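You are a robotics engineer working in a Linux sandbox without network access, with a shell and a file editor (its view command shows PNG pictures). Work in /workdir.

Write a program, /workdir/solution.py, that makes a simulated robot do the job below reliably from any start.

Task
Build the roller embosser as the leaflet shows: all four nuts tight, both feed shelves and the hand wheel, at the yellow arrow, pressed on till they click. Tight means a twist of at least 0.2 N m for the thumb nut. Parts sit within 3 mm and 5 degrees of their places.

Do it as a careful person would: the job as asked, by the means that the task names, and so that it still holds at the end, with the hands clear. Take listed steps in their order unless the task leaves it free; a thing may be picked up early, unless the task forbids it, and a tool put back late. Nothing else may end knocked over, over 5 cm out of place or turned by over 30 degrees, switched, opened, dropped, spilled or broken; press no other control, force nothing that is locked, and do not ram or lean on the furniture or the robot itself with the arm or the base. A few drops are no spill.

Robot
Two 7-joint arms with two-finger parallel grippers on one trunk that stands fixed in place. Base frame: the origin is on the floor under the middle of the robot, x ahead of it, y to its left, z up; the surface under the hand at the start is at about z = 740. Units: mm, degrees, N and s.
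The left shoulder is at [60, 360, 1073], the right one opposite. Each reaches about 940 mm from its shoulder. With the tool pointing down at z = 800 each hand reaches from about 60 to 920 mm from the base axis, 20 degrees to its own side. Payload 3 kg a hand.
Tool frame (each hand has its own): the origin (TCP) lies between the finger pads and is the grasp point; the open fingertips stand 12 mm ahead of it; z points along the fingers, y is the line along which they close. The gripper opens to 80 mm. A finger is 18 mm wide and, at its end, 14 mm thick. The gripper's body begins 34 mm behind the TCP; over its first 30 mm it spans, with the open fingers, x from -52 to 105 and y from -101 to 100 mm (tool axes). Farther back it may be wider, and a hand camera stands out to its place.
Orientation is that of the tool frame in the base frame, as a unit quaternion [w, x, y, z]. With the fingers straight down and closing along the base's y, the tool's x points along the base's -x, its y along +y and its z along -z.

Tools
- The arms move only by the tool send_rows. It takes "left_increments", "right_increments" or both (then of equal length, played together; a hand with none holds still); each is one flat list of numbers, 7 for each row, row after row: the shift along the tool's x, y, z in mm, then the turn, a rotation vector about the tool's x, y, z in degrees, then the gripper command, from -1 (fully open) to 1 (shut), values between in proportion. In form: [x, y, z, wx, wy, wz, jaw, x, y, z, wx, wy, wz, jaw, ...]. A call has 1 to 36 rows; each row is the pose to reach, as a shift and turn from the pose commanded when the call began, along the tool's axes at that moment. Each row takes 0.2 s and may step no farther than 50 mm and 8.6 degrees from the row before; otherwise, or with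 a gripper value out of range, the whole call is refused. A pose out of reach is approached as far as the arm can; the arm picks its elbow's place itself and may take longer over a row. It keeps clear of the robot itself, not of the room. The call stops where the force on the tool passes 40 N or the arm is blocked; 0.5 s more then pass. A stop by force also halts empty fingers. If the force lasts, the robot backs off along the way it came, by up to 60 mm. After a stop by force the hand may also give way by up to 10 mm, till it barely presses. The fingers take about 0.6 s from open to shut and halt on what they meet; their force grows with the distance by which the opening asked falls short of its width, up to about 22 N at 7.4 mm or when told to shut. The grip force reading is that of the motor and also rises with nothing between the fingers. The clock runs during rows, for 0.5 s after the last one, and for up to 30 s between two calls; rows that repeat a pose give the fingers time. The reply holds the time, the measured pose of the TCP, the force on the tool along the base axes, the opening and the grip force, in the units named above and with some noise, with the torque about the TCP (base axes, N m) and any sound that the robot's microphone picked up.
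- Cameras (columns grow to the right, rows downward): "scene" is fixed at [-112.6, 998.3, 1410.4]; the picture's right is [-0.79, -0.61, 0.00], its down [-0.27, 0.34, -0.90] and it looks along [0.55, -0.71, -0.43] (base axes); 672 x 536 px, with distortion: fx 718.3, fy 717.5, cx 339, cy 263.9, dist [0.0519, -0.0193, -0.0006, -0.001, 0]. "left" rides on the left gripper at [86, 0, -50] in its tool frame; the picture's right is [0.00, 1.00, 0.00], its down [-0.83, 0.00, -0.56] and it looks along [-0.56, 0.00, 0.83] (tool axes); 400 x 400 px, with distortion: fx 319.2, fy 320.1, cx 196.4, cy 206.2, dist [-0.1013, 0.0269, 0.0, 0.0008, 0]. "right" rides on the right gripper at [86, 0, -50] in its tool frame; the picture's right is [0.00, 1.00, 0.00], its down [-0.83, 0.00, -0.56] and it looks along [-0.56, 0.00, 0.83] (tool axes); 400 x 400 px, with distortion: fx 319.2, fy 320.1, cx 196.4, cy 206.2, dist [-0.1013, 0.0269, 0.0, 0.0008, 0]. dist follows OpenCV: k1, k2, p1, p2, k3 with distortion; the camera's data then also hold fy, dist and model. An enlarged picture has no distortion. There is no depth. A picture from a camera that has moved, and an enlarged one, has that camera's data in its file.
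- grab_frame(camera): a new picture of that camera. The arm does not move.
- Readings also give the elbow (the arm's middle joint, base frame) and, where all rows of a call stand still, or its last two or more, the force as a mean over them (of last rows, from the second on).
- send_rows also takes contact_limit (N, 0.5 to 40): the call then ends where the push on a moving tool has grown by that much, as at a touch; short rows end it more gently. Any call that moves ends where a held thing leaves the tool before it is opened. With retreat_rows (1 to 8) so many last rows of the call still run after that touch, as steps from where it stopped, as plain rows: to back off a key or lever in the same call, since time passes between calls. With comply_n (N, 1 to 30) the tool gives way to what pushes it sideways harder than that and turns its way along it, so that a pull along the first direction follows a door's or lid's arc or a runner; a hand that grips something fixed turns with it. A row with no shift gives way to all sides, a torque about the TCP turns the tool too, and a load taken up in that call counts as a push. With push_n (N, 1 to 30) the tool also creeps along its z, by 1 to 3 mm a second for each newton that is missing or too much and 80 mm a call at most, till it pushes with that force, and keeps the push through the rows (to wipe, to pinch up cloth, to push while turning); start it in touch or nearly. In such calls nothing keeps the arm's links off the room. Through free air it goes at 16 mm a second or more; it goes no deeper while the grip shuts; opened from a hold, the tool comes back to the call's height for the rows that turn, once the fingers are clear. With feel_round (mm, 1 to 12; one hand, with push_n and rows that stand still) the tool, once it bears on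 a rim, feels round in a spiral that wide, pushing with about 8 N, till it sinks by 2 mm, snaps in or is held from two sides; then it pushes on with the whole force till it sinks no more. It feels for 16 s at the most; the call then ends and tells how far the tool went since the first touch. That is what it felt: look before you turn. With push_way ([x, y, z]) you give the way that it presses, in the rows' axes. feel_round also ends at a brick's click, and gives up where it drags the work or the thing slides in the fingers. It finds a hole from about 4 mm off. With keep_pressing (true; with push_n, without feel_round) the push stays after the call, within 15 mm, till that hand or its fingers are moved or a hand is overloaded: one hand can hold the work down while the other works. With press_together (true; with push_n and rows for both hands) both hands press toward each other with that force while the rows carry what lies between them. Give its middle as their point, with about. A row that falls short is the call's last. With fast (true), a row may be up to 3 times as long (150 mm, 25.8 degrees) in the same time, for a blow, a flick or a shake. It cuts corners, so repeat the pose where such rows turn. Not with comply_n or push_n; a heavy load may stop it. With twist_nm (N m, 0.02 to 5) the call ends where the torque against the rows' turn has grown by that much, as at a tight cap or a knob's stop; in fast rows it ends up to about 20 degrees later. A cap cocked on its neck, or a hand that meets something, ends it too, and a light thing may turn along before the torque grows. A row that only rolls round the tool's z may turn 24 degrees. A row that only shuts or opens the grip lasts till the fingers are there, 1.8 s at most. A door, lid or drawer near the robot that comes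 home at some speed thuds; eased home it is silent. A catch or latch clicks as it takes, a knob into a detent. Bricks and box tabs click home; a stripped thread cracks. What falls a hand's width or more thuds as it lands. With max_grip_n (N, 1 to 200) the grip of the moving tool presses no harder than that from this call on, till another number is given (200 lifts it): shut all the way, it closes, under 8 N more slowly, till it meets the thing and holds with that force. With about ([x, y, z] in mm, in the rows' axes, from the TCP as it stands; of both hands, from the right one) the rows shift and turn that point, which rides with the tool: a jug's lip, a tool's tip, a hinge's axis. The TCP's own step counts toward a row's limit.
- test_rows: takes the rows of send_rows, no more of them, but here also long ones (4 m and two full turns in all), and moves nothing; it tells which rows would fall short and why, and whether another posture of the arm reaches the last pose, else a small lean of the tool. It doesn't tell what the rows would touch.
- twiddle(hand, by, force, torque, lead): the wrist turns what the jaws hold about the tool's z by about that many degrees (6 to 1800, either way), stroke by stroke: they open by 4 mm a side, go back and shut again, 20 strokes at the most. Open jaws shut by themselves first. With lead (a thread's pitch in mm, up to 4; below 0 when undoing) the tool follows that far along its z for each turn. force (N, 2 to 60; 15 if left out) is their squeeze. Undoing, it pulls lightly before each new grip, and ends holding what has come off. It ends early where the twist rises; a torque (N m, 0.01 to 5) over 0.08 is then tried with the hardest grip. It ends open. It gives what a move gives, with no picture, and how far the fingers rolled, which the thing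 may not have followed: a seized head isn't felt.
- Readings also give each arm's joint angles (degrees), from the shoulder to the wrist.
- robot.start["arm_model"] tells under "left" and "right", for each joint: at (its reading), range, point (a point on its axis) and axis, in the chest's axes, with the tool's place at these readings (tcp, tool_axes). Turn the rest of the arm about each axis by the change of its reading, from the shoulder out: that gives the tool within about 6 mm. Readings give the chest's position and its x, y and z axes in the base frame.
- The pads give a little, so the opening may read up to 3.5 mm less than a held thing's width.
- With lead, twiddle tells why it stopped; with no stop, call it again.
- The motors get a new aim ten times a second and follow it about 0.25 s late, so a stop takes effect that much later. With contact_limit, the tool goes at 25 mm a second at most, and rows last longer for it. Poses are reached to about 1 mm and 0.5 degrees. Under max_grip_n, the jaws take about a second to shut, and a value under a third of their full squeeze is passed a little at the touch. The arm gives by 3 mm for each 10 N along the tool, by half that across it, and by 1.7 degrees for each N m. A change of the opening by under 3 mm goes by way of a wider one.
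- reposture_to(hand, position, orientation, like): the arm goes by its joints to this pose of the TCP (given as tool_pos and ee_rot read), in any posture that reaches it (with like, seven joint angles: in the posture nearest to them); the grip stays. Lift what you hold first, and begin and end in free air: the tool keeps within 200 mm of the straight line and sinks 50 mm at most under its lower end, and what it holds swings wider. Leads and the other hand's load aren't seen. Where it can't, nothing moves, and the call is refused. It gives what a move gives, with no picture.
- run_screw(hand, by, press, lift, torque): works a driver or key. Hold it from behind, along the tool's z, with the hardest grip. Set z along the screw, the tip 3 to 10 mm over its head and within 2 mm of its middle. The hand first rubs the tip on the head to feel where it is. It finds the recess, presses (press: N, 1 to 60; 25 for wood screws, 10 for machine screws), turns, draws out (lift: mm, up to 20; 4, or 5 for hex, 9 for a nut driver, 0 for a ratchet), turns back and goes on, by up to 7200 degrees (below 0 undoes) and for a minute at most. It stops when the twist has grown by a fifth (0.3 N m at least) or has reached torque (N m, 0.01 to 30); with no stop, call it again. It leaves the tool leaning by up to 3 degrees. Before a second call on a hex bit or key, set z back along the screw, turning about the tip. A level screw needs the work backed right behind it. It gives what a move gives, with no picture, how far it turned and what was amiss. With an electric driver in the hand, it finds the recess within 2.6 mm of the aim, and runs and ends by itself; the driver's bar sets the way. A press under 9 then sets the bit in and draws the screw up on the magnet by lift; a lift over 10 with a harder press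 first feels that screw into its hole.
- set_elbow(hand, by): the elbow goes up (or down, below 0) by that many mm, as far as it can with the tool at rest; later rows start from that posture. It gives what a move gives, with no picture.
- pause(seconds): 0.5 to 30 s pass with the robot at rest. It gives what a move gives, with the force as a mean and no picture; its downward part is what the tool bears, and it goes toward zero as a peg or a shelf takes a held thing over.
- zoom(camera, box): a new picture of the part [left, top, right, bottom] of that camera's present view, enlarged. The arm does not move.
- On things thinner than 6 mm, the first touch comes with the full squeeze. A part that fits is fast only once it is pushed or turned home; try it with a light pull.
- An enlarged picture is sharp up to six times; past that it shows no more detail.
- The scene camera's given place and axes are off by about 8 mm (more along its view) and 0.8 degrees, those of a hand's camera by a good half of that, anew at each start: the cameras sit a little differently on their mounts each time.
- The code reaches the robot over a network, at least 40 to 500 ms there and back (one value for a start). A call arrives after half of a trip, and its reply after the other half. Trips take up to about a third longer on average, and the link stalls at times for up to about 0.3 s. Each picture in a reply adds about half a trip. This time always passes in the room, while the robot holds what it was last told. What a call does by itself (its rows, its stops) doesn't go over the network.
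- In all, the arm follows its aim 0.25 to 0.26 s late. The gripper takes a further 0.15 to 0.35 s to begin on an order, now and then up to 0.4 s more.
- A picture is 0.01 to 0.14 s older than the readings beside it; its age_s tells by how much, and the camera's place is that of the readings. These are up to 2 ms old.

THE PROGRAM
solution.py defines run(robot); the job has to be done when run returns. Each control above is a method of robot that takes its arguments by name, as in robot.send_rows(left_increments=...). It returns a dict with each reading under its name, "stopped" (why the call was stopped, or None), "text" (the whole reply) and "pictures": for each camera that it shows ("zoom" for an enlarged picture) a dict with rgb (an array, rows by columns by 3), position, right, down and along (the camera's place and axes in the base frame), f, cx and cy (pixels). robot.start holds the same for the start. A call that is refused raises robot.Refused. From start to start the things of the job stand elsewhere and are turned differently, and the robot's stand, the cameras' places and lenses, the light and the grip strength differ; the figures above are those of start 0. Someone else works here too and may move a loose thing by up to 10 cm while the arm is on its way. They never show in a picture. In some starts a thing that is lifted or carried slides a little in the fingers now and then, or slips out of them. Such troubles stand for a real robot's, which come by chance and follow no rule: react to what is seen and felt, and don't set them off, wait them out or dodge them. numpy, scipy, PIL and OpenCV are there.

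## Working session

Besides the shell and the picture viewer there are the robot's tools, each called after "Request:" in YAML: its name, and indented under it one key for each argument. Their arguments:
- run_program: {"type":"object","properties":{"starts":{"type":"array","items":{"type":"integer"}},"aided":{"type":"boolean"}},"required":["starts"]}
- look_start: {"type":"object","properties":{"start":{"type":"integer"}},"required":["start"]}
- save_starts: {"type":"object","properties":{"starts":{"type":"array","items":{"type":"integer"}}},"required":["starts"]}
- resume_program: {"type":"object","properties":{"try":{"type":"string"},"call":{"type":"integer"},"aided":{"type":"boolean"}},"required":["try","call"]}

Start 0 reads:
clock: 0.0
left_tool_pos: [555.3, 238.5, 1077.4]
left_ee_rot: [0.0, 0.0, 1.0, 0.0]
left_wrist_force: [-0.7, 0.5, -0.8]
left_torque: [-0.01, -0.02, 0.05]
left_width: 80.2
left_grip_force: 0.1
left_joint angles: [7.0, -6.6, 6.6, 125.3, 0.9, 61.3, 13.2]
left_elbow: [105.2, 342.7, 1393.6]
right_tool_pos: [534.2, -189.3, 1025.6]
right_ee_rot: [0.0, -0.001, 1.0, 0.0]
right_wrist_force: [-0.9, -0.5, -1.7]
right_torque: [0.0, -0.04, 0.01]
right_width: 80.0
right_grip_force: 0.1
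right_joint angles: [14.7, -4.5, 5.0, 130.9, 0.5, 53.5, 19.4]
right_elbow: [113.2, -338.4, 1394.1]
chest position: [-0.2, 0.0, 1073.1]
chest axes: [[1.0, 0.0004, 0.0], [-0.0004, 1.0, 0.0], [0.0, 0.0, 1.0]]
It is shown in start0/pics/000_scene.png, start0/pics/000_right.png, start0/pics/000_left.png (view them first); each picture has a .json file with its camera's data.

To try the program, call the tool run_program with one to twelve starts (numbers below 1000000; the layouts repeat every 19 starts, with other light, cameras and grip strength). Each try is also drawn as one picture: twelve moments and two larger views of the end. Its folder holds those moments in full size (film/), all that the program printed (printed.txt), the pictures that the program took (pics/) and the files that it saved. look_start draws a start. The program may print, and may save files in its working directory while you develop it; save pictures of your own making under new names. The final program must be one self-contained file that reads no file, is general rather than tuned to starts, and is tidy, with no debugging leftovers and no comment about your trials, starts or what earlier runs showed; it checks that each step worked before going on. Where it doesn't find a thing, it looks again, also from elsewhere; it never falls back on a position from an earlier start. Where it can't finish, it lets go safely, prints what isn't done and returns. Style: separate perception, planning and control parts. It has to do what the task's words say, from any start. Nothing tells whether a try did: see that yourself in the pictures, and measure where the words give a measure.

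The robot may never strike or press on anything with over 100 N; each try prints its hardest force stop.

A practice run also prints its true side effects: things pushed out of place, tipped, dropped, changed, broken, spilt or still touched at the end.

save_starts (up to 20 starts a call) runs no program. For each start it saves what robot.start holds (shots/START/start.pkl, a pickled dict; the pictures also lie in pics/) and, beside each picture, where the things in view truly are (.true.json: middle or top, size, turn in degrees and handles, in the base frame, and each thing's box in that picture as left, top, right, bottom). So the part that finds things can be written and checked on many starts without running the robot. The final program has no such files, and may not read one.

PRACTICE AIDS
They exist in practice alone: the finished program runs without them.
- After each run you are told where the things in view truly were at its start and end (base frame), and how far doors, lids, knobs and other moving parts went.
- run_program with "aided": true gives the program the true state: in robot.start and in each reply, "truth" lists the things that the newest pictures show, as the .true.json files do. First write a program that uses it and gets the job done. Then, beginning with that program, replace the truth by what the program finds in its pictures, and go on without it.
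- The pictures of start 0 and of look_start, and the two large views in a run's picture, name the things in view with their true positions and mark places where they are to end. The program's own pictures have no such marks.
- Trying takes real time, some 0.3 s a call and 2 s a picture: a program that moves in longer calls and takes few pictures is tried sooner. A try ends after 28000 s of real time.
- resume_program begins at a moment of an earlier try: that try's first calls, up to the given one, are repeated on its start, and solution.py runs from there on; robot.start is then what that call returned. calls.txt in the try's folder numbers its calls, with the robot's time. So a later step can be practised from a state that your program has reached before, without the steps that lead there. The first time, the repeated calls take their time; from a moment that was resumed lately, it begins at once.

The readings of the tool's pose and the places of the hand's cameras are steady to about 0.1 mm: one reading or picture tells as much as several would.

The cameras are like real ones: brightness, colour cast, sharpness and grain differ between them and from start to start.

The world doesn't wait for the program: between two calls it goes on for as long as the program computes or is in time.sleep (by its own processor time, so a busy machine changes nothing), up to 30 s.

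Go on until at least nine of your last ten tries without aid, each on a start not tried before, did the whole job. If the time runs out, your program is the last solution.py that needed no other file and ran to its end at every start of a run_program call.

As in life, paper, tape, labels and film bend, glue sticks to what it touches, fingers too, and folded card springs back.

```bash
cd /workdir; ls -laR . | head -50; cat start0/pics/*.json; nproc; free -g; python3 -c "import cv2, scipy, numpy; print(cv2.__version__, scipy.__version__, numpy.__version__)"; pip list 2>/dev/null
```

```text
.:
total 16
drwxr-xr-x  4 agent agent 4096 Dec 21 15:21 .
drwxr-xr-x 22 root  root  4096 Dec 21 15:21 ..
drwxr-xr-x  2 agent agent 4096 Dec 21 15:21 pics
drwxr-xr-x  3 agent agent 4096 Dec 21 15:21 start0

./pics:
total 8
drwxr-xr-x 2 agent agent 4096 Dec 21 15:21 .
drwxr-xr-x 4 agent agent 4096 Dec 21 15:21 ..

./start0:
total 12
drwxr-xr-x 3 agent agent 4096 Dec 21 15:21 .
drwxr-xr-x 4 agent agent 4096 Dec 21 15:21 ..
drwxr-xr-x 2 agent agent 4096 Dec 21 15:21 pics

./start0/pics:
total 908
drwxr-xr-x 2 agent agent   4096 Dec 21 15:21 .
drwxr-xr-x 3 agent agent   4096 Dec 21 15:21 ..
-rw-r--r-- 1 agent agent    265 Jan  1  1970 000_left.json
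-rw-r--r-- 1 agent agent 223720 Jan  1  1970 000_left.png
-rw-r--r-- 1 agent agent    266 Jan  1  1970 000_right.json
-rw-r--r-- 1 agent agent 196176 Jan  1  1970 000_right.png
-rw-r--r-- 1 agent agent    276 Jan  1  1970 000_scene.json
-rw-r--r-- 1 agent agent 487017 Jan  1  1970 000_scene.png
{"position": [468.3, 238.1, 1127.3], "right": [-0.0026, 1.0, 0.0], "down": [0.8267, 0.0021, 0.5625], "along": [0.5625, 0.0015, -0.8267], "f": 319.2, "cx": 196.4, "cy": 206.2, "fy": 320.1, "dist": [-0.1013, 0.0269, 0.0, 0.0008, 0], "model": "radial", "age_s": 0.032}{"position": [448.3, -189.7, 1075.7], "right": [-0.0027, 1.0, 0.0], "down": [0.8268, 0.0021, 0.5625], "along": [0.5625, 0.0015, -0.8268], "f": 319.2, "cx": 196.4, "cy": 206.2, "fy": 320.1, "dist": [-0.1013, 0.0269, 0.0, 0.0008, 0], "model": "radial", "age_s": 0.027}{"position": [-112.6, 998.3, 1410.4], "right": [-0.7892, -0.6141, 0.0], "down": [-0.2654, 0.3411, -0.9018], "along": [0.5538, -0.7117, -0.4322], "f": 718.3, "cx": 339.0, "cy": 263.9, "fy": 717.5, "dist": [0.0519, -0.0193, -0.0006, -0.001, 0], "model": "radial", "age_s": 0.08}2
               total        used        free      shared  buff/cache   available
Mem:               3           0           3           0           0           3
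Swap:              0           0           0
4.12.0 1.16.1 2.3.5
```

View /workdir/start0/pics/000_scene.png

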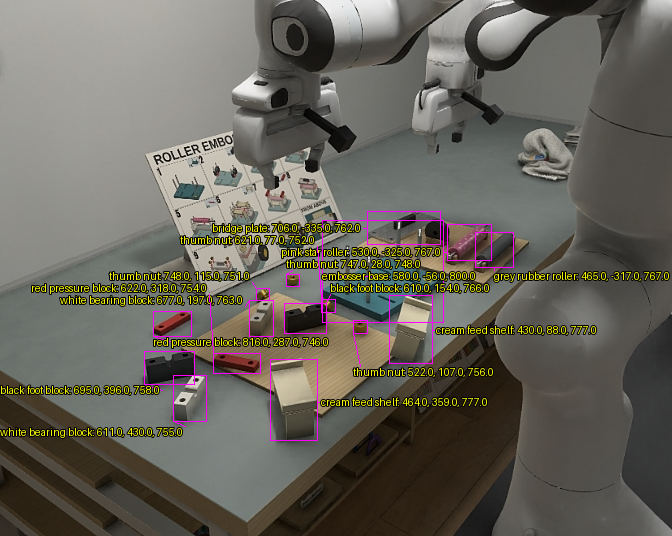

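View /workdir/start0/pics/000_left.png

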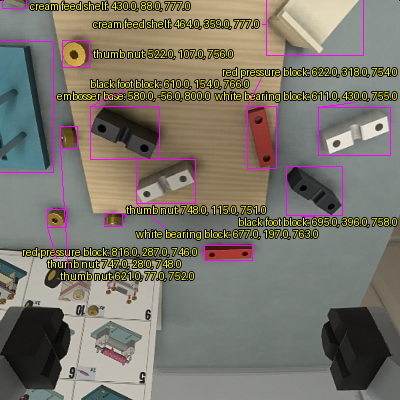

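View /workdir/start0/pics/000_right.png

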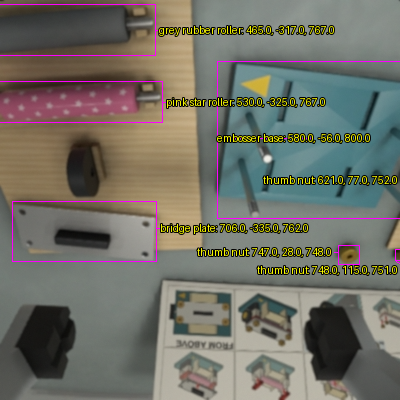

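Request:
save_starts:
  starts: [0,1,2,3,4,5,6,7,8,9,10,11,12,13,14,15,16,17,18]

```text
shots/0: start.pkl, pics/000_scene.true.json, pics/000_right.true.json, pics/000_left.true.json
shots/1: start.pkl, pics/000_scene.true.json, pics/000_right.true.json, pics/000_left.true.json
shots/2: start.pkl, pics/000_scene.true.json, pics/000_right.true.json, pics/000_left.true.json
shots/3: start.pkl, pics/000_scene.true.json, pics/000_right.true.json, pics/000_left.true.json
shots/4: start.pkl, pics/000_scene.true.json, pics/000_right.true.json, pics/000_left.true.json
shots/5: start.pkl, pics/000_scene.true.json, pics/000_right.true.json, pics/000_left.true.json
shots/6: start.pkl, pics/000_scene.true.json, pics/000_right.true.json, pics/000_left.true.json
shots/7: start.pkl, pics/000_scene.true.json, pics/000_right.true.json, pics/000_left.true.json
shots/8: start.pkl, pics/000_scene.true.json, pics/000_right.true.json, pics/000_left.true.json
shots/9: start.pkl, pics/000_scene.true.json, pics/000_right.true.json, pics/000_left.true.json
shots/10: start.pkl, pics/000_scene.true.json, pics/000_right.true.json, pics/000_left.true.json
shots/11: start.pkl, pics/000_scene.true.json, pics/000_right.true.json, pics/000_left.true.json
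shots/12: start.pkl, pics/000_scene.true.json, pics/000_right.true.json, pics/000_left.true.json
shots/13: start.pkl, pics/000_scene.true.json, pics/000_right.true.json, pics/000_left.true.json
shots/14: start.pkl, pics/000_scene.true.json, pics/000_right.true.json, pics/000_left.true.json
shots/15: start.pkl, pics/000_scene.true.json, pics/000_right.true.json, pics/000_left.true.json
shots/16: start.pkl, pics/000_scene.true.json, pics/000_right.true.json, pics/000_left.true.json
shots/17: start.pkl, pics/000_scene.true.json, pics/000_right.true.json, pics/000_left.true.json
shots/18: start.pkl, pics/000_scene.true.json, pics/000_right.true.json, pics/000_left.true.json
```

```bash
cd /workdir; mkdir -p tmp; python3 -c "
import pickle,cv2,numpy as np
for g in range(0,19,6):
    ims=[]
    for s in range(g,min(g+6,19)):
        d=pickle.load(open(f'shots/{s}/start.pkl','rb'))
        im=d['pictures']['scene']['rgb'][:,:,::-1].copy()
        cv2.putText(im,str(s),(10,30),0,1,(0,0,255),2)
        ims.append(im)
    while len(ims)<6: ims.append(ims[0]*0)
    cv2.imwrite(f'tmp/sc{g}.png',np.vstack([np.hstack(ims[:3]),np.hstack(ims[3:])]))
"
python3 - <<E
import json,glob
for s in range(19):
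    T={}
    for c in ['scene','left','right']:
        for t in json.load(open(f'/workdir/shots/{s}/pics/000_{c}.true.json'))['things']:
            T[(t['name'],tuple(t['centre']))]=t
    if s<3:
      print('---',s)
      for k,t in sorted(T.items()): print({a:b for a,b in t.items() if a!='box'})
    else: print(s,len(T),[ (t['centre'],t['yaw']) for t in T.values() if 'base' in t['name']], set(t['name'] for t in T.values())-{'embosser base','thumb nut','black foot block','white bearing block','red pressure block','cream feed shelf','bridge plate','pink star roller','grey rubber roller'})
E
```

```text
--- 0
{'name': 'black foot block', 'centre': [610.0, 154.0, 766.0], 'size': [20.0, 74.0, 36.0], 'yaw': -28.0, 'tilt': 0, 'foot_top_z': [748.0, 784.0]}
{'name': 'black foot block', 'centre': [695.0, 396.0, 758.0], 'size': [20.0, 74.0, 36.0], 'yaw': 147.0, 'tilt': 0, 'foot_top_z': [740.0, 776.0]}
{'name': 'bridge plate', 'centre': [706.0, -335.0, 762.0], 'size': [184.0, 74.0, 28.0], 'yaw': 84.0, 'tilt': 0, 'foot_top_z': [748.0, 776.0]}
{'name': 'cream feed shelf', 'centre': [430.0, 88.0, 777.0], 'size': [98.0, 50.0, 66.0], 'yaw': -66.0, 'tilt': 15, 'foot_top_z': [739.0, 815.0]}
{'name': 'cream feed shelf', 'centre': [464.0, 359.0, 777.0], 'size': [98.0, 50.0, 66.0], 'yaw': 142.0, 'tilt': 5, 'foot_top_z': [740.0, 814.0]}
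{'name': 'embosser base', 'centre': [580.0, -56.0, 800.0], 'size': [200.0, 150.0, 121.0], 'yaw': -95.0, 'tilt': 0, 'foot_top_z': [740.0, 861.0]}
{'name': 'grey rubber roller', 'centre': [465.0, -317.0, 767.0], 'size': [30.0, 30.0, 183.0], 'yaw': -177.0, 'tilt': 90, 'foot_top_z': [750.0, 784.0]}
{'name': 'pink star roller', 'centre': [530.0, -325.0, 767.0], 'size': [30.0, 30.0, 205.0], 'yaw': -177.0, 'tilt': 90, 'foot_top_z': [750.0, 784.0]}
{'name': 'red pressure block', 'centre': [622.0, 318.0, 754.0], 'size': [20.0, 74.0, 12.0], 'yaw': 107.0, 'tilt': 0, 'foot_top_z': [748.0, 760.0]}
{'name': 'red pressure block', 'centre': [816.0, 287.0, 746.0], 'size': [20.0, 74.0, 12.0], 'yaw': 2.0, 'tilt': 0, 'foot_top_z': [740.0, 752.0]}
{'name': 'thumb nut', 'centre': [522.0, 107.0, 756.0], 'size': [26.0, 26.0, 16.0], 'yaw': 19.0, 'tilt': 0, 'foot_top_z': [748.0, 764.0]}
{'name': 'thumb nut', 'centre': [621.0, 77.0, 752.0], 'size': [26.0, 26.0, 16.0], 'yaw': 116.0, 'tilt': 56, 'foot_top_z': [733.0, 770.0]}
{'name': 'thumb nut', 'centre': [747.0, 28.0, 748.0], 'size': [26.0, 26.0, 16.0], 'yaw': 144.0, 'tilt': 0, 'foot_top_z': [740.0, 756.0]}
{'name': 'thumb nut', 'centre': [748.0, 115.0, 751.0], 'size': [26.0, 26.0, 16.0], 'yaw': -107.0, 'tilt': 48, 'foot_top_z': [733.0, 769.0]}
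{'name': 'white bearing block', 'centre': [611.0, 430.0, 755.0], 'size': [20.0, 74.0, 30.0], 'yaw': -155.0, 'tilt': 0, 'foot_top_z': [740.0, 770.0]}
{'name': 'white bearing block', 'centre': [677.0, 197.0, 763.0], 'size': [20.0, 74.0, 30.0], 'yaw': 25.0, 'tilt': 0, 'foot_top_z': [748.0, 778.0]}
--- 1
{'name': 'black foot block', 'centre': [681.0, -51.0, 758.0], 'size': [20.0, 74.0, 36.0], 'yaw': 177.0, 'tilt': 0, 'foot_top_z': [740.0, 776.0]}
{'name': 'black foot block', 'centre': [683.0, 375.0, 766.0], 'size': [20.0, 74.0, 36.0], 'yaw': -173.0, 'tilt': 0, 'foot_top_z': [748.0, 784.0]}
{'name': 'bridge plate', 'centre': [705.0, -337.0, 760.0], 'size': [184.0, 74.0, 28.0], 'yaw': -92.0, 'tilt': 8, 'foot_top_z': [740.0, 780.0]}
{'name': 'cream feed shelf', 'centre': [364.0, 346.0, 773.0], 'size': [98.0, 50.0, 66.0], 'yaw': 83.0, 'tilt': 0, 'foot_top_z': [740.0, 806.0]}
{'name': 'cream feed shelf', 'centre': [394.0, -51.0, 773.0], 'size': [98.0, 50.0, 66.0], 'yaw': -120.0, 'tilt': 0, 'foot_top_z': [740.0, 806.0]}
{'name': 'embosser base', 'centre': [536.0, 10.0, 800.0], 'size': [200.0, 150.0, 121.0], 'yaw': -89.0, 'tilt': 0, 'foot_top_z': [740.0, 861.0]}
{'name': 'grey rubber roller', 'centre': [409.0, -263.0, 767.0], 'size': [30.0, 30.0, 183.0], 'yaw': -180.0, 'tilt': 90, 'foot_top_z': [750.0, 784.0]}
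{'name': 'pink star roller', 'centre': [474.0, -274.0, 767.0], 'size': [30.0, 30.0, 205.0], 'yaw': -180.0, 'tilt': 90, 'foot_top_z': [750.0, 784.0]}
{'name': 'red pressure block', 'centre': [379.0, 444.0, 746.0], 'size': [20.0, 74.0, 12.0], 'yaw': -144.0, 'tilt': 0, 'foot_top_z': [740.0, 752.0]}
{'name': 'red pressure block', 'centre': [517.0, 375.0, 754.0], 'size': [20.0, 74.0, 12.0], 'yaw': -141.0, 'tilt': 0, 'foot_top_z': [748.0, 760.0]}
{'name': 'thumb nut', 'centre': [498.0, 147.0, 756.0], 'size': [26.0, 26.0, 16.0], 'yaw': -76.0, 'tilt': 0, 'foot_top_z': [748.0, 764.0]}
{'name': 'thumb nut', 'centre': [539.0, 295.0, 756.0], 'size': [26.0, 26.0, 16.0], 'yaw': -89.0, 'tilt': 0, 'foot_top_z': [748.0, 764.0]}
{'name': 'thumb nut', 'centre': [615.0, 190.0, 756.0], 'size': [26.0, 26.0, 16.0], 'yaw': 80.0, 'tilt': 0, 'foot_top_z': [748.0, 764.0]}
{'name': 'thumb nut', 'centre': [668.0, 292.0, 756.0], 'size': [26.0, 26.0, 16.0], 'yaw': 120.0, 'tilt': 0, 'foot_top_z': [748.0, 764.0]}
{'name': 'white bearing block', 'centre': [602.0, 443.0, 755.0], 'size': [20.0, 74.0, 30.0], 'yaw': -127.0, 'tilt': 0, 'foot_top_z': [740.0, 770.0]}
{'name': 'white bearing block', 'centre': [755.0, 250.0, 755.0], 'size': [20.0, 74.0, 30.0], 'yaw': 120.0, 'tilt': 0, 'foot_top_z': [740.0, 770.0]}
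--- 2
{'name': 'black foot block', 'centre': [295.0, 344.0, 758.0], 'size': [20.0, 74.0, 36.0], 'yaw': 173.0, 'tilt': 0, 'foot_top_z': [740.0, 776.0]}
{'name': 'black foot block', 'centre': [363.0, 117.0, 763.0], 'size': [20.0, 74.0, 36.0], 'yaw': 51.0, 'tilt': 10, 'foot_top_z': [740.0, 786.0]}
{'name': 'bridge plate', 'centre': [592.0, -235.0, 762.0], 'size': [184.0, 74.0, 28.0], 'yaw': -93.0, 'tilt': 0, 'foot_top_z': [748.0, 776.0]}
{'name': 'cream feed shelf', 'centre': [377.0, 323.0, 781.0], 'size': [98.0, 50.0, 66.0], 'yaw': -90.0, 'tilt': 0, 'foot_top_z': [748.0, 814.0]}
{'name': 'cream feed shelf', 'centre': [481.0, 386.0, 777.0], 'size': [98.0, 50.0, 66.0], 'yaw': 106.0, 'tilt': 5, 'foot_top_z': [740.0, 814.0]}
{'name': 'embosser base', 'centre': [490.0, 0.0, 800.0], 'size': [200.0, 150.0, 121.0], 'yaw': -90.0, 'tilt': 0, 'foot_top_z': [740.0, 861.0]}
{'name': 'grey rubber roller', 'centre': [356.0, -294.0, 767.0], 'size': [30.0, 30.0, 183.0], 'yaw': -177.0, 'tilt': 90, 'foot_top_z': [750.0, 784.0]}
{'name': 'pink star roller', 'centre': [422.0, -302.0, 767.0], 'size': [30.0, 30.0, 205.0], 'yaw': -177.0, 'tilt': 90, 'foot_top_z': [750.0, 784.0]}
{'name': 'red pressure block', 'centre': [608.0, 428.0, 746.0], 'size': [20.0, 74.0, 12.0], 'yaw': 115.0, 'tilt': 0, 'foot_top_z': [740.0, 752.0]}
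{'name': 'red pressure block', 'centre': [648.0, 19.0, 746.0], 'size': [20.0, 74.0, 12.0], 'yaw': -35.0, 'tilt': 0, 'foot_top_z': [740.0, 752.0]}
{'name': 'thumb nut', 'centre': [442.0, 175.0, 756.0], 'size': [26.0, 26.0, 16.0], 'yaw': 90.0, 'tilt': 0, 'foot_top_z': [748.0, 764.0]}
{'name': 'thumb nut', 'centre': [610.0, 228.0, 756.0], 'size': [26.0, 26.0, 16.0], 'yaw': -116.0, 'tilt': 0, 'foot_top_z': [748.0, 764.0]}
{'name': 'thumb nut', 'centre': [650.0, 160.0, 749.0], 'size': [26.0, 26.0, 16.0], 'yaw': -114.0, 'tilt': 10, 'foot_top_z': [738.0, 760.0]}
{'name': 'thumb nut', 'centre': [712.0, 294.0, 748.0], 'size': [26.0, 26.0, 16.0], 'yaw': -22.0, 'tilt': 0, 'foot_top_z': [740.0, 756.0]}
{'name': 'white bearing block', 'centre': [537.0, 188.0, 763.0], 'size': [20.0, 74.0, 30.0], 'yaw': -16.0, 'tilt': 0, 'foot_top_z': [748.0, 778.0]}
{'name': 'white bearing block', 'centre': [629.0, 307.0, 763.0], 'size': [20.0, 74.0, 30.0], 'yaw': -18.0, 'tilt': 0, 'foot_top_z': [748.0, 778.0]}
3 16 [([441.0, -209.0, 800.0], -90.0)] set()
4 16 [([490.0, -100.0, 800.0], -90.0)] set()
5 16 [([490.0, -100.0, 800.0], -90.0)] set()
6 16 [([503.0, -58.0, 800.0], 15.0)] set()
7 16 [([448.0, -156.0, 800.0], -81.0)] set()
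8 16 [([585.0, 14.0, 800.0], -89.0)] set()
9 16 [([440.0, 0.0, 800.0], -90.0)] set()
10 16 [([493.0, -110.0, 800.0], 158.0)] set()
11 16 [([472.0, -105.0, 800.0], -90.0)] set()
12 16 [([581.0, -40.0, 800.0], -88.0)] set()
13 16 [([550.0, -147.0, 800.0], 76.0)] set()
14 16 [([492.0, -51.0, 800.0], -90.0)] set()
15 16 [([557.0, -76.0, 800.0], -177.0)] set()
16 16 [([559.0, -53.0, 800.0], 103.0)] set()
17 16 [([560.0, -42.0, 800.0], 98.0)] set()
18 16 [([553.0, -14.0, 800.0], -18.0)] set()
```

View /workdir/tmp/sc0.png

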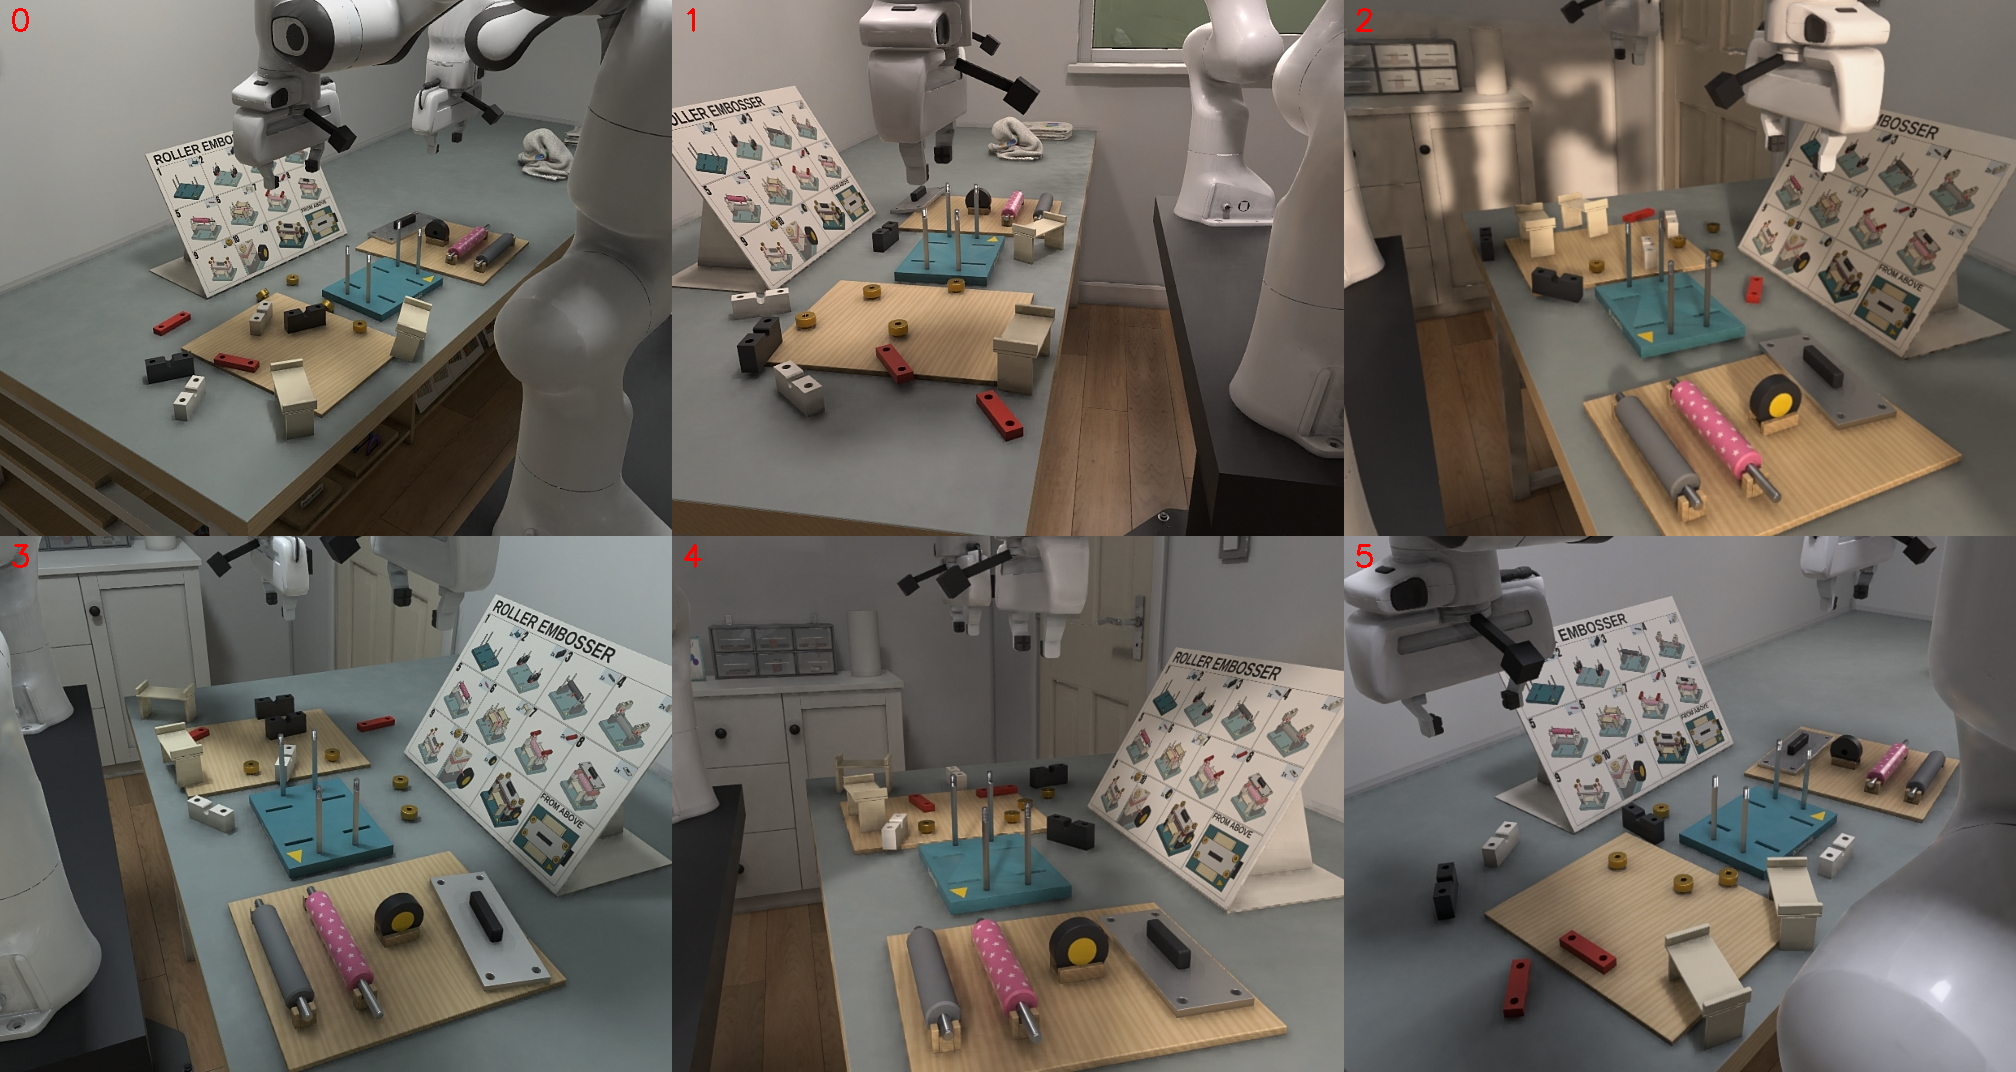

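View /workdir/tmp/sc6.png

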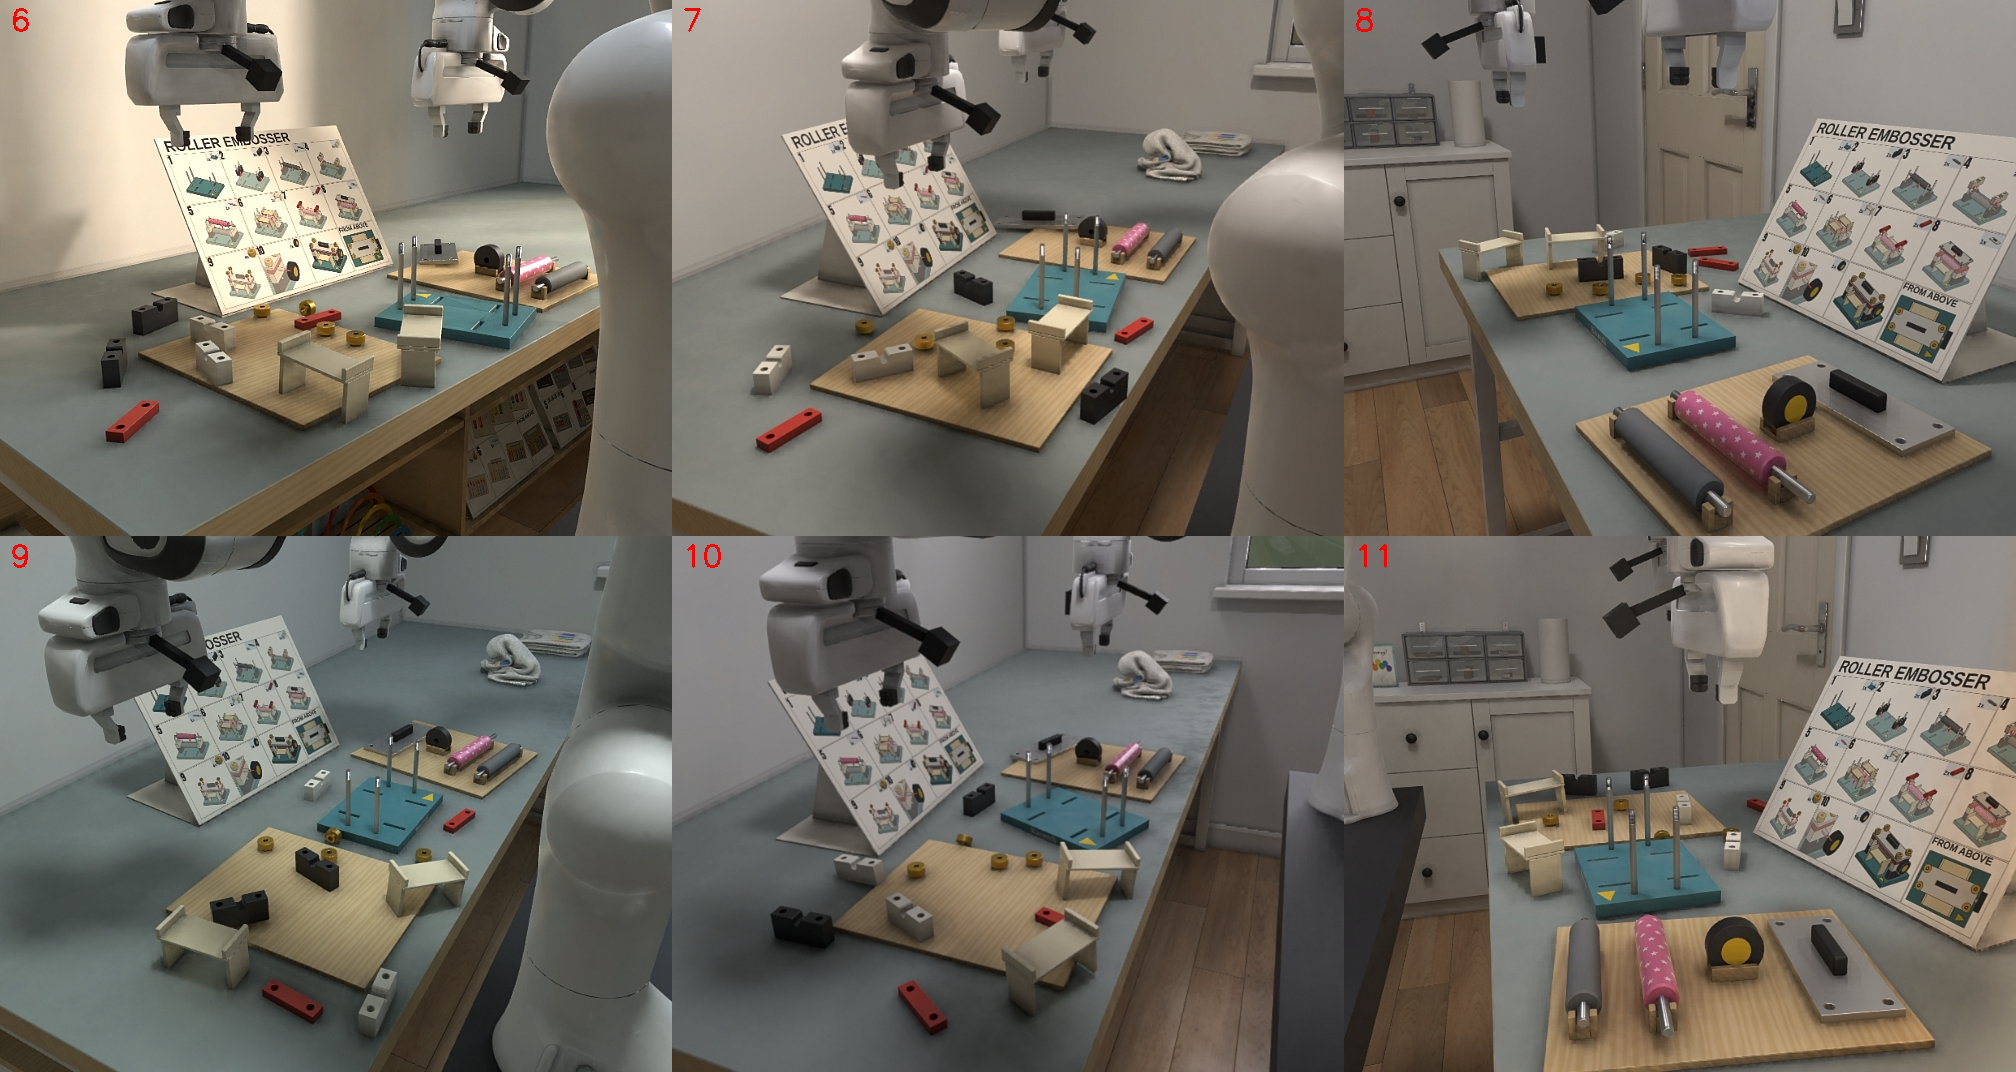

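View /workdir/tmp/sc12.png

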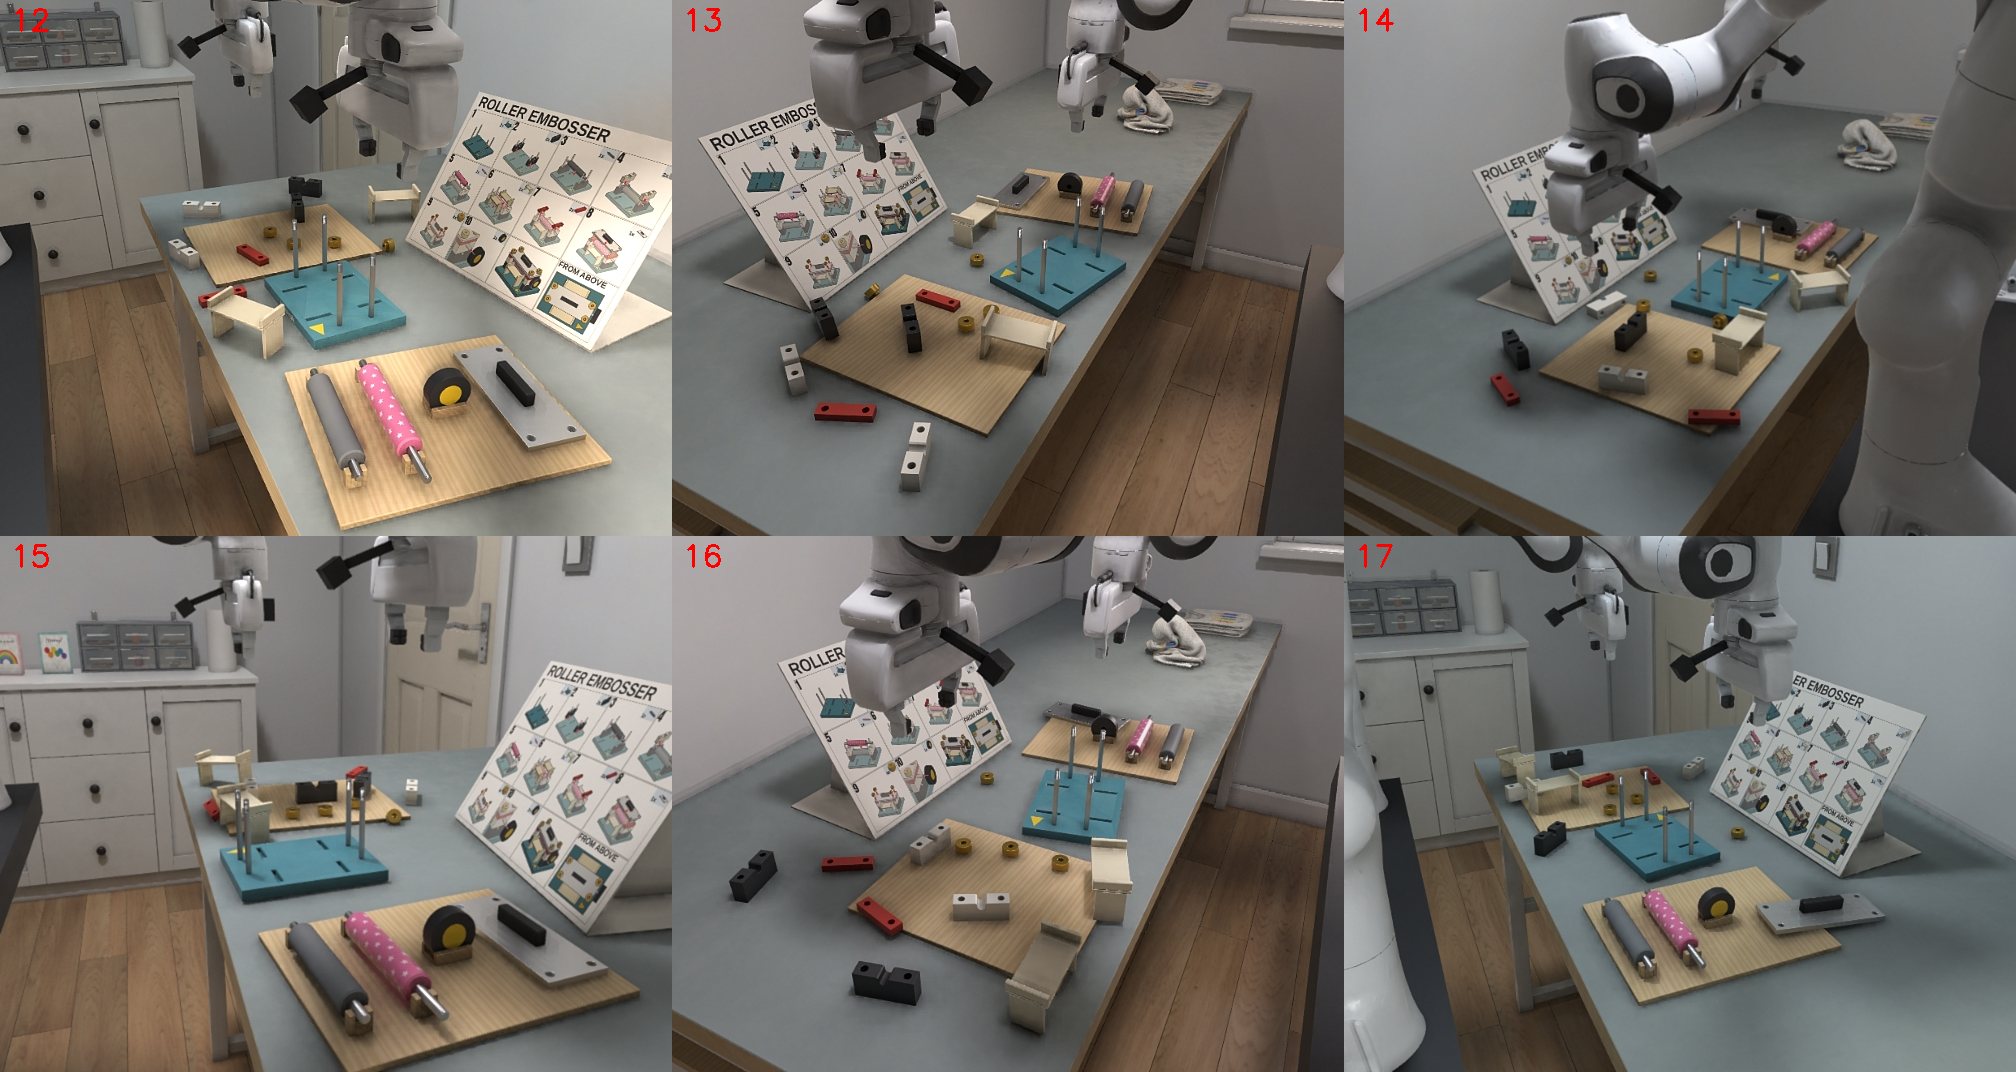

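```bash
cd /workdir; cat > solution.py <<'E'
import numpy as np, cv2, pickle, json
from scipy.spatial.transform import Rotation as Rot
def qR(q): return Rot.from_quat([q[1],q[2],q[3],q[0]]).as_matrix()
def run(robot):
    st=robot.start
    print(st.keys())
    print(json.dumps(st.get('truth'),indent=0)[:300])
    r=robot.zoom(camera='scene',box=[390,110,630,350])
    print(r['text']); print({k:v for k,v in r['pictures']['zoom'].items() if k!='rgb'}, r['pictures']['zoom']['rgb'].shape)
    cur={h:(np.array(st[h+'_tool_pos']),qR(st[h+'_ee_rot'])) for h in('left','right')}
    def move(h,p,R,jaw=-1):
        p0,R0=cur[h]
        d=R0.T@(np.array(p)-p0); w=Rot.from_matrix(R0.T@R).as_rotvec(degrees=True)
        n=int(max(1,np.ceil(np.linalg.norm(d)/40),np.ceil(np.linalg.norm(w)/8)))
        rows=[]
        for i in range(1,n+1): rows+=list(d*i/n)+list(w*i/n)+[jaw]
        r=robot.send_rows(**{h+'_increments':[float(x) for x in rows]})
        print(r['text'], list(r.keys()), list(r['pictures']))
        cur[h]=(np.array(r[h+'_tool_pos']),qR(r[h+'_ee_rot']))
    D=np.diag([-1.,1,-1])
    move('left',[500,400,1100],D)
    R=Rot.from_euler('y',-20,degrees=True).as_matrix()@D
    move('right',[620,-50,1000],R)
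    r=robot.grab_frame(camera='right')
    for b in ([0,0,200,200],[200,0,400,200],[0,200,200,400],[200,200,400,400],[100,100,300,300]):
        r=robot.zoom(camera='right',box=b)
    print(r['text'])
E
```

```text
(no output)
```

Request:
run_program:
  starts: [8]
  aided: true

```text
start 8: the program ran to its end; ended at 6 s after 9 calls; force stops 0; side effects: none; picture: runs/002_start8/film.png
truly, at the start (base frame, mm): embosser base middle [585.0, 14.0, 800.0], turned -89.0 degrees; black foot block middle [595.0, 249.0, 766.0], turned 79.0 degrees; white bearing block middle [681.0, 452.0, 755.0], turned 120.0 degrees; red pressure block middle [839.0, 331.0, 746.0], turned 80.0 degrees; black foot block middle [720.0, 247.0, 766.0], turned 13.0 degrees; white bearing block middle [730.0, 29.0, 755.0], turned 49.0 degrees; red pressure block middle [815.0, 246.0, 746.0], turned 35.0 degrees; grey rubber roller middle [459.0, -311.0, 767.0], turned -174.0 degrees; pink star roller middle [525.0, -315.0, 767.0], turned -174.0 degrees; bridge plate middle [690.0, -285.0, 762.0], turned -84.0 degrees; cream feed shelf middle [447.0, 386.0, 773.0], turned 28.0 degrees; cream feed shelf middle [583.0, 347.0, 781.0], turned 171.0 degrees; thumb nut middle [698.0, 162.0, 756.0], turned 112.0 degrees; thumb nut middle [648.0, 194.0, 756.0], turned -97.0 degrees; thumb nut middle [568.0, 172.0, 756.0], turned -87.0 degrees; thumb nut middle [504.0, 204.0, 756.0], turned 150.0 degrees
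truly, at the end (base frame, mm): embosser base middle [585.0, 14.0, 800.0], turned -89.0 degrees; black foot block middle [595.0, 249.0, 766.0], turned 79.0 degrees; white bearing block middle [681.0, 452.0, 755.0], turned 120.0 degrees; red pressure block middle [839.0, 331.0, 746.0], turned 80.0 degrees; black foot block middle [720.0, 247.0, 766.0], turned 13.0 degrees; white bearing block middle [730.0, 29.0, 755.0], turned 49.0 degrees; red pressure block middle [815.0, 246.0, 746.0], turned 35.0 degrees; grey rubber roller middle [459.0, -311.0, 767.0], turned -174.0 degrees; pink star roller middle [525.0, -315.0, 767.0], turned -174.0 degrees; bridge plate middle [690.0, -285.0, 762.0], turned -84.0 degrees; cream feed shelf middle [447.0, 386.0, 773.0], turned 28.0 degrees; cream feed shelf middle [583.0, 347.0, 781.0], turned 171.0 degrees; thumb nut middle [698.0, 162.0, 756.0], turned 112.0 degrees; thumb nut middle [648.0, 194.0, 756.0], turned -97.0 degrees; thumb nut middle [568.0, 172.0, 756.0], turned -87.0 degrees; thumb nut middle [504.0, 204.0, 756.0], turned 150.0 degrees
 array([-0.1259, -0.2544, -0.9589]), 'along': array([ 0.4253,  0.8594, -0.2838]), 'f': 1524.9, 'cx': -45.1, 'cy': 344.4, 'age_s': 0.036} (538, 672, 3)
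clock: 2.5
left_tool_pos: [500.6, 398.5, 1099.3]
left_ee_rot: [0.0, 0.0, 1.0, 0.0]
left_wrist_force: [-0.5, 0.1, -0.7]
left_torque: [0.03, 0.01, 0.0]
left_width: 79.9
left_grip_force: 0.1
left_joint angles: [-0.1, -19.6, -4.5, 135.2, -1.7, 64.3, -3.6]
left_elbow: [31.1, 365.8, 1397.8]
right_tool_pos: [553.6, -188.6, 1083.6]
right_ee_rot: [0.0, 0.0, 1.0, 0.0]
right_wrist_force: [-0.3, 0.8, 0.5]
right_torque: [0.0, -0.03, -0.01]
right_width: 80.3
right_grip_force: 0.0
right_joint angles: [13.9, -4.8, 5.1, 122.3, 0.5, 62.5, 18.7]
right_elbow: [110.8, -340.2, 1394.3]
left joints allow a turn about the tool's z of: [250.0, -130.0]
chest position: [0.0, -0.2, 1072.9]
chest axes: [[1.0, 0.0, 0.0], [0.0, 1.0, 0.0], [0.0, 0.0, 1.0]] ['stopped', 'text', 'clock', 'left_tool_pos', 'left_ee_rot', 'left_wrist_force', 'left_torque', 'left_width', 'left_grip_force', 'left_joint angles', 'left_elbow', 'right_tool_pos', 'right_ee_rot', 'right_wrist_force', 'right_torque', 'right_width', 'right_grip_force', 'right_joint angles', 'right_elbow', "left joints allow a turn about the tool's z of", 'chest position', 'chest axes', 'truth', 'pictures'] []
clock: 4.9
left_tool_pos: [500.7, 398.6, 1099.4]
left_ee_rot: [0.0, 0.0, 1.0, 0.0]
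left_wrist_force: [0.4, 0.8, 0.8]
left_torque: [-0.01, 0.01, -0.01]
left_width: 79.9
left_grip_force: 0.0
left_joint angles: [-0.1, -19.5, -4.5, 135.1, -1.7, 64.4, -3.6]
left_elbow: [33.6, 366.2, 1398.7]
right_tool_pos: [619.7, -50.8, 1000.4]
right_ee_rot: [0.172, 0.0, 0.985, -0.002]
right_wrist_force: [0.6, 0.5, 0.7]
right_torque: [0.02, 0.01, -0.01]
right_width: 80.3
right_grip_force: 0.0
right_joint angles: [21.8, 13.3, 8.5, 117.5, -21.5, 33.9, 46.2]
right_elbow: [198.1, -293.8, 1363.0]
right joints allow a turn about the tool's z of: [80.0, -280.0]
chest position: [0.0, -0.2, 1072.9]
chest axes: [[1.0, 0.0, 0.0], [0.0, 1.0, 0.0], [0.0, 0.0, 1.0]] ['stopped', 'text', 'clock', 'left_tool_pos', 'left_ee_rot', 'left_wrist_force', 'left_torque', 'left_width', 'left_grip_force', 'left_joint angles', 'left_elbow', 'right_tool_pos', 'right_ee_rot', 'right_wrist_force', 'right_torque', 'right_width', 'right_grip_force', 'right_joint angles', 'right_elbow', "right joints allow a turn about the tool's z of", 'chest position', 'chest axes', 'truth', 'pictures'] []
1.96 times; it has an f, cx and cy of its own
```

Request:
look_start:
  start: 8

```text
clock: 0.0
left_tool_pos: [461.8, 228.7, 1047.1]
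left_ee_rot: [0.0, 0.0, 1.0, 0.0]
left_wrist_force: [0.3, -0.2, -0.1]
left_torque: [0.03, 0.0, 0.0]
left_width: 79.9
left_grip_force: 0.0
left_joint angles: [8.8, -20.2, 9.0, 143.6, 3.7, 56.4, 15.2]
left_elbow: [25.5, 352.0, 1398.1]
right_tool_pos: [553.7, -188.3, 1083.6]
right_ee_rot: [0.0, 0.0, 1.0, 0.0]
right_wrist_force: [-0.9, -0.9, -0.6]
right_torque: [-0.01, 0.0, -0.02]
right_width: 80.3
right_grip_force: 0.1
right_joint angles: [13.9, -4.8, 5.1, 122.3, 0.5, 62.5, 18.8]
right_elbow: [112.1, -339.2, 1393.2]
chest position: [0.0, -0.2, 1072.9]
chest axes: [[1.0, 0.0004, 0.0], [-0.0004, 1.0, 0.0], [0.0, 0.0, 1.0]]
pictures: runs/003_start8/pics/000_scene.png, runs/003_start8/pics/000_right.png, runs/003_start8/pics/000_left.png
```

```bash
cd /workdir; ls -R runs/002_start8; cat runs/002_start8/calls.txt; head -30 runs/002_start8/printed.txt | cut -c1-400
```

```text
runs/002_start8:
calls.txt
film
film.png
pics
printed.txt
solution.py

runs/002_start8/film:
00_0s.png
01_0s.png
02_0s.png
03_5s.png
04_5s.png
05_5s.png
06_5s.png
07_5s.png
08_5s.png
09_6s.png
10_6s.png
11_6s.png

runs/002_start8/pics:
000_left.json
000_left.png
000_right.json
000_right.png
000_scene.json
000_scene.png
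001_zoom.json
001_zoom.png
004_right.json
004_right.png
005_zoom.json
005_zoom.png
007_zoom.json
007_zoom.png
008_zoom.json
008_zoom.png
009_zoom.json
009_zoom.png
010_zoom.json
010_zoom.png
1 0.1 s zoom
2 2.5 s send_rows
3 4.9 s send_rows
4 5.0 s grab_frame
5 5.1 s zoom
6 5.3 s zoom
7 5.4 s zoom
8 5.6 s zoom
9 5.7 s zoom
dict_keys(['stopped', 'text', 'clock', 'left_tool_pos', 'left_ee_rot', 'left_wrist_force', 'left_torque', 'left_width', 'left_grip_force', 'left_joint angles', 'left_elbow', 'right_tool_pos', 'right_ee_rot', 'right_wrist_force', 'right_torque', 'right_width', 'right_grip_force', 'right_joint angles', 'right_elbow', 'chest position', 'chest axes', 'truth', 'pictures', 'arm_model'])
[
{
"name": "embosser base",
"centre": [
585.0,
14.0,
800.0
],
"size": [
200.0,
150.0,
121.0
],
"yaw": -89.0,
"tilt": 0,
"foot_top_z": [
740.0,
861.0
]
},
{
"name": "black foot block",
"centre": [
595.0,
249.0,
766.0
],
"size": [
20.0,
```

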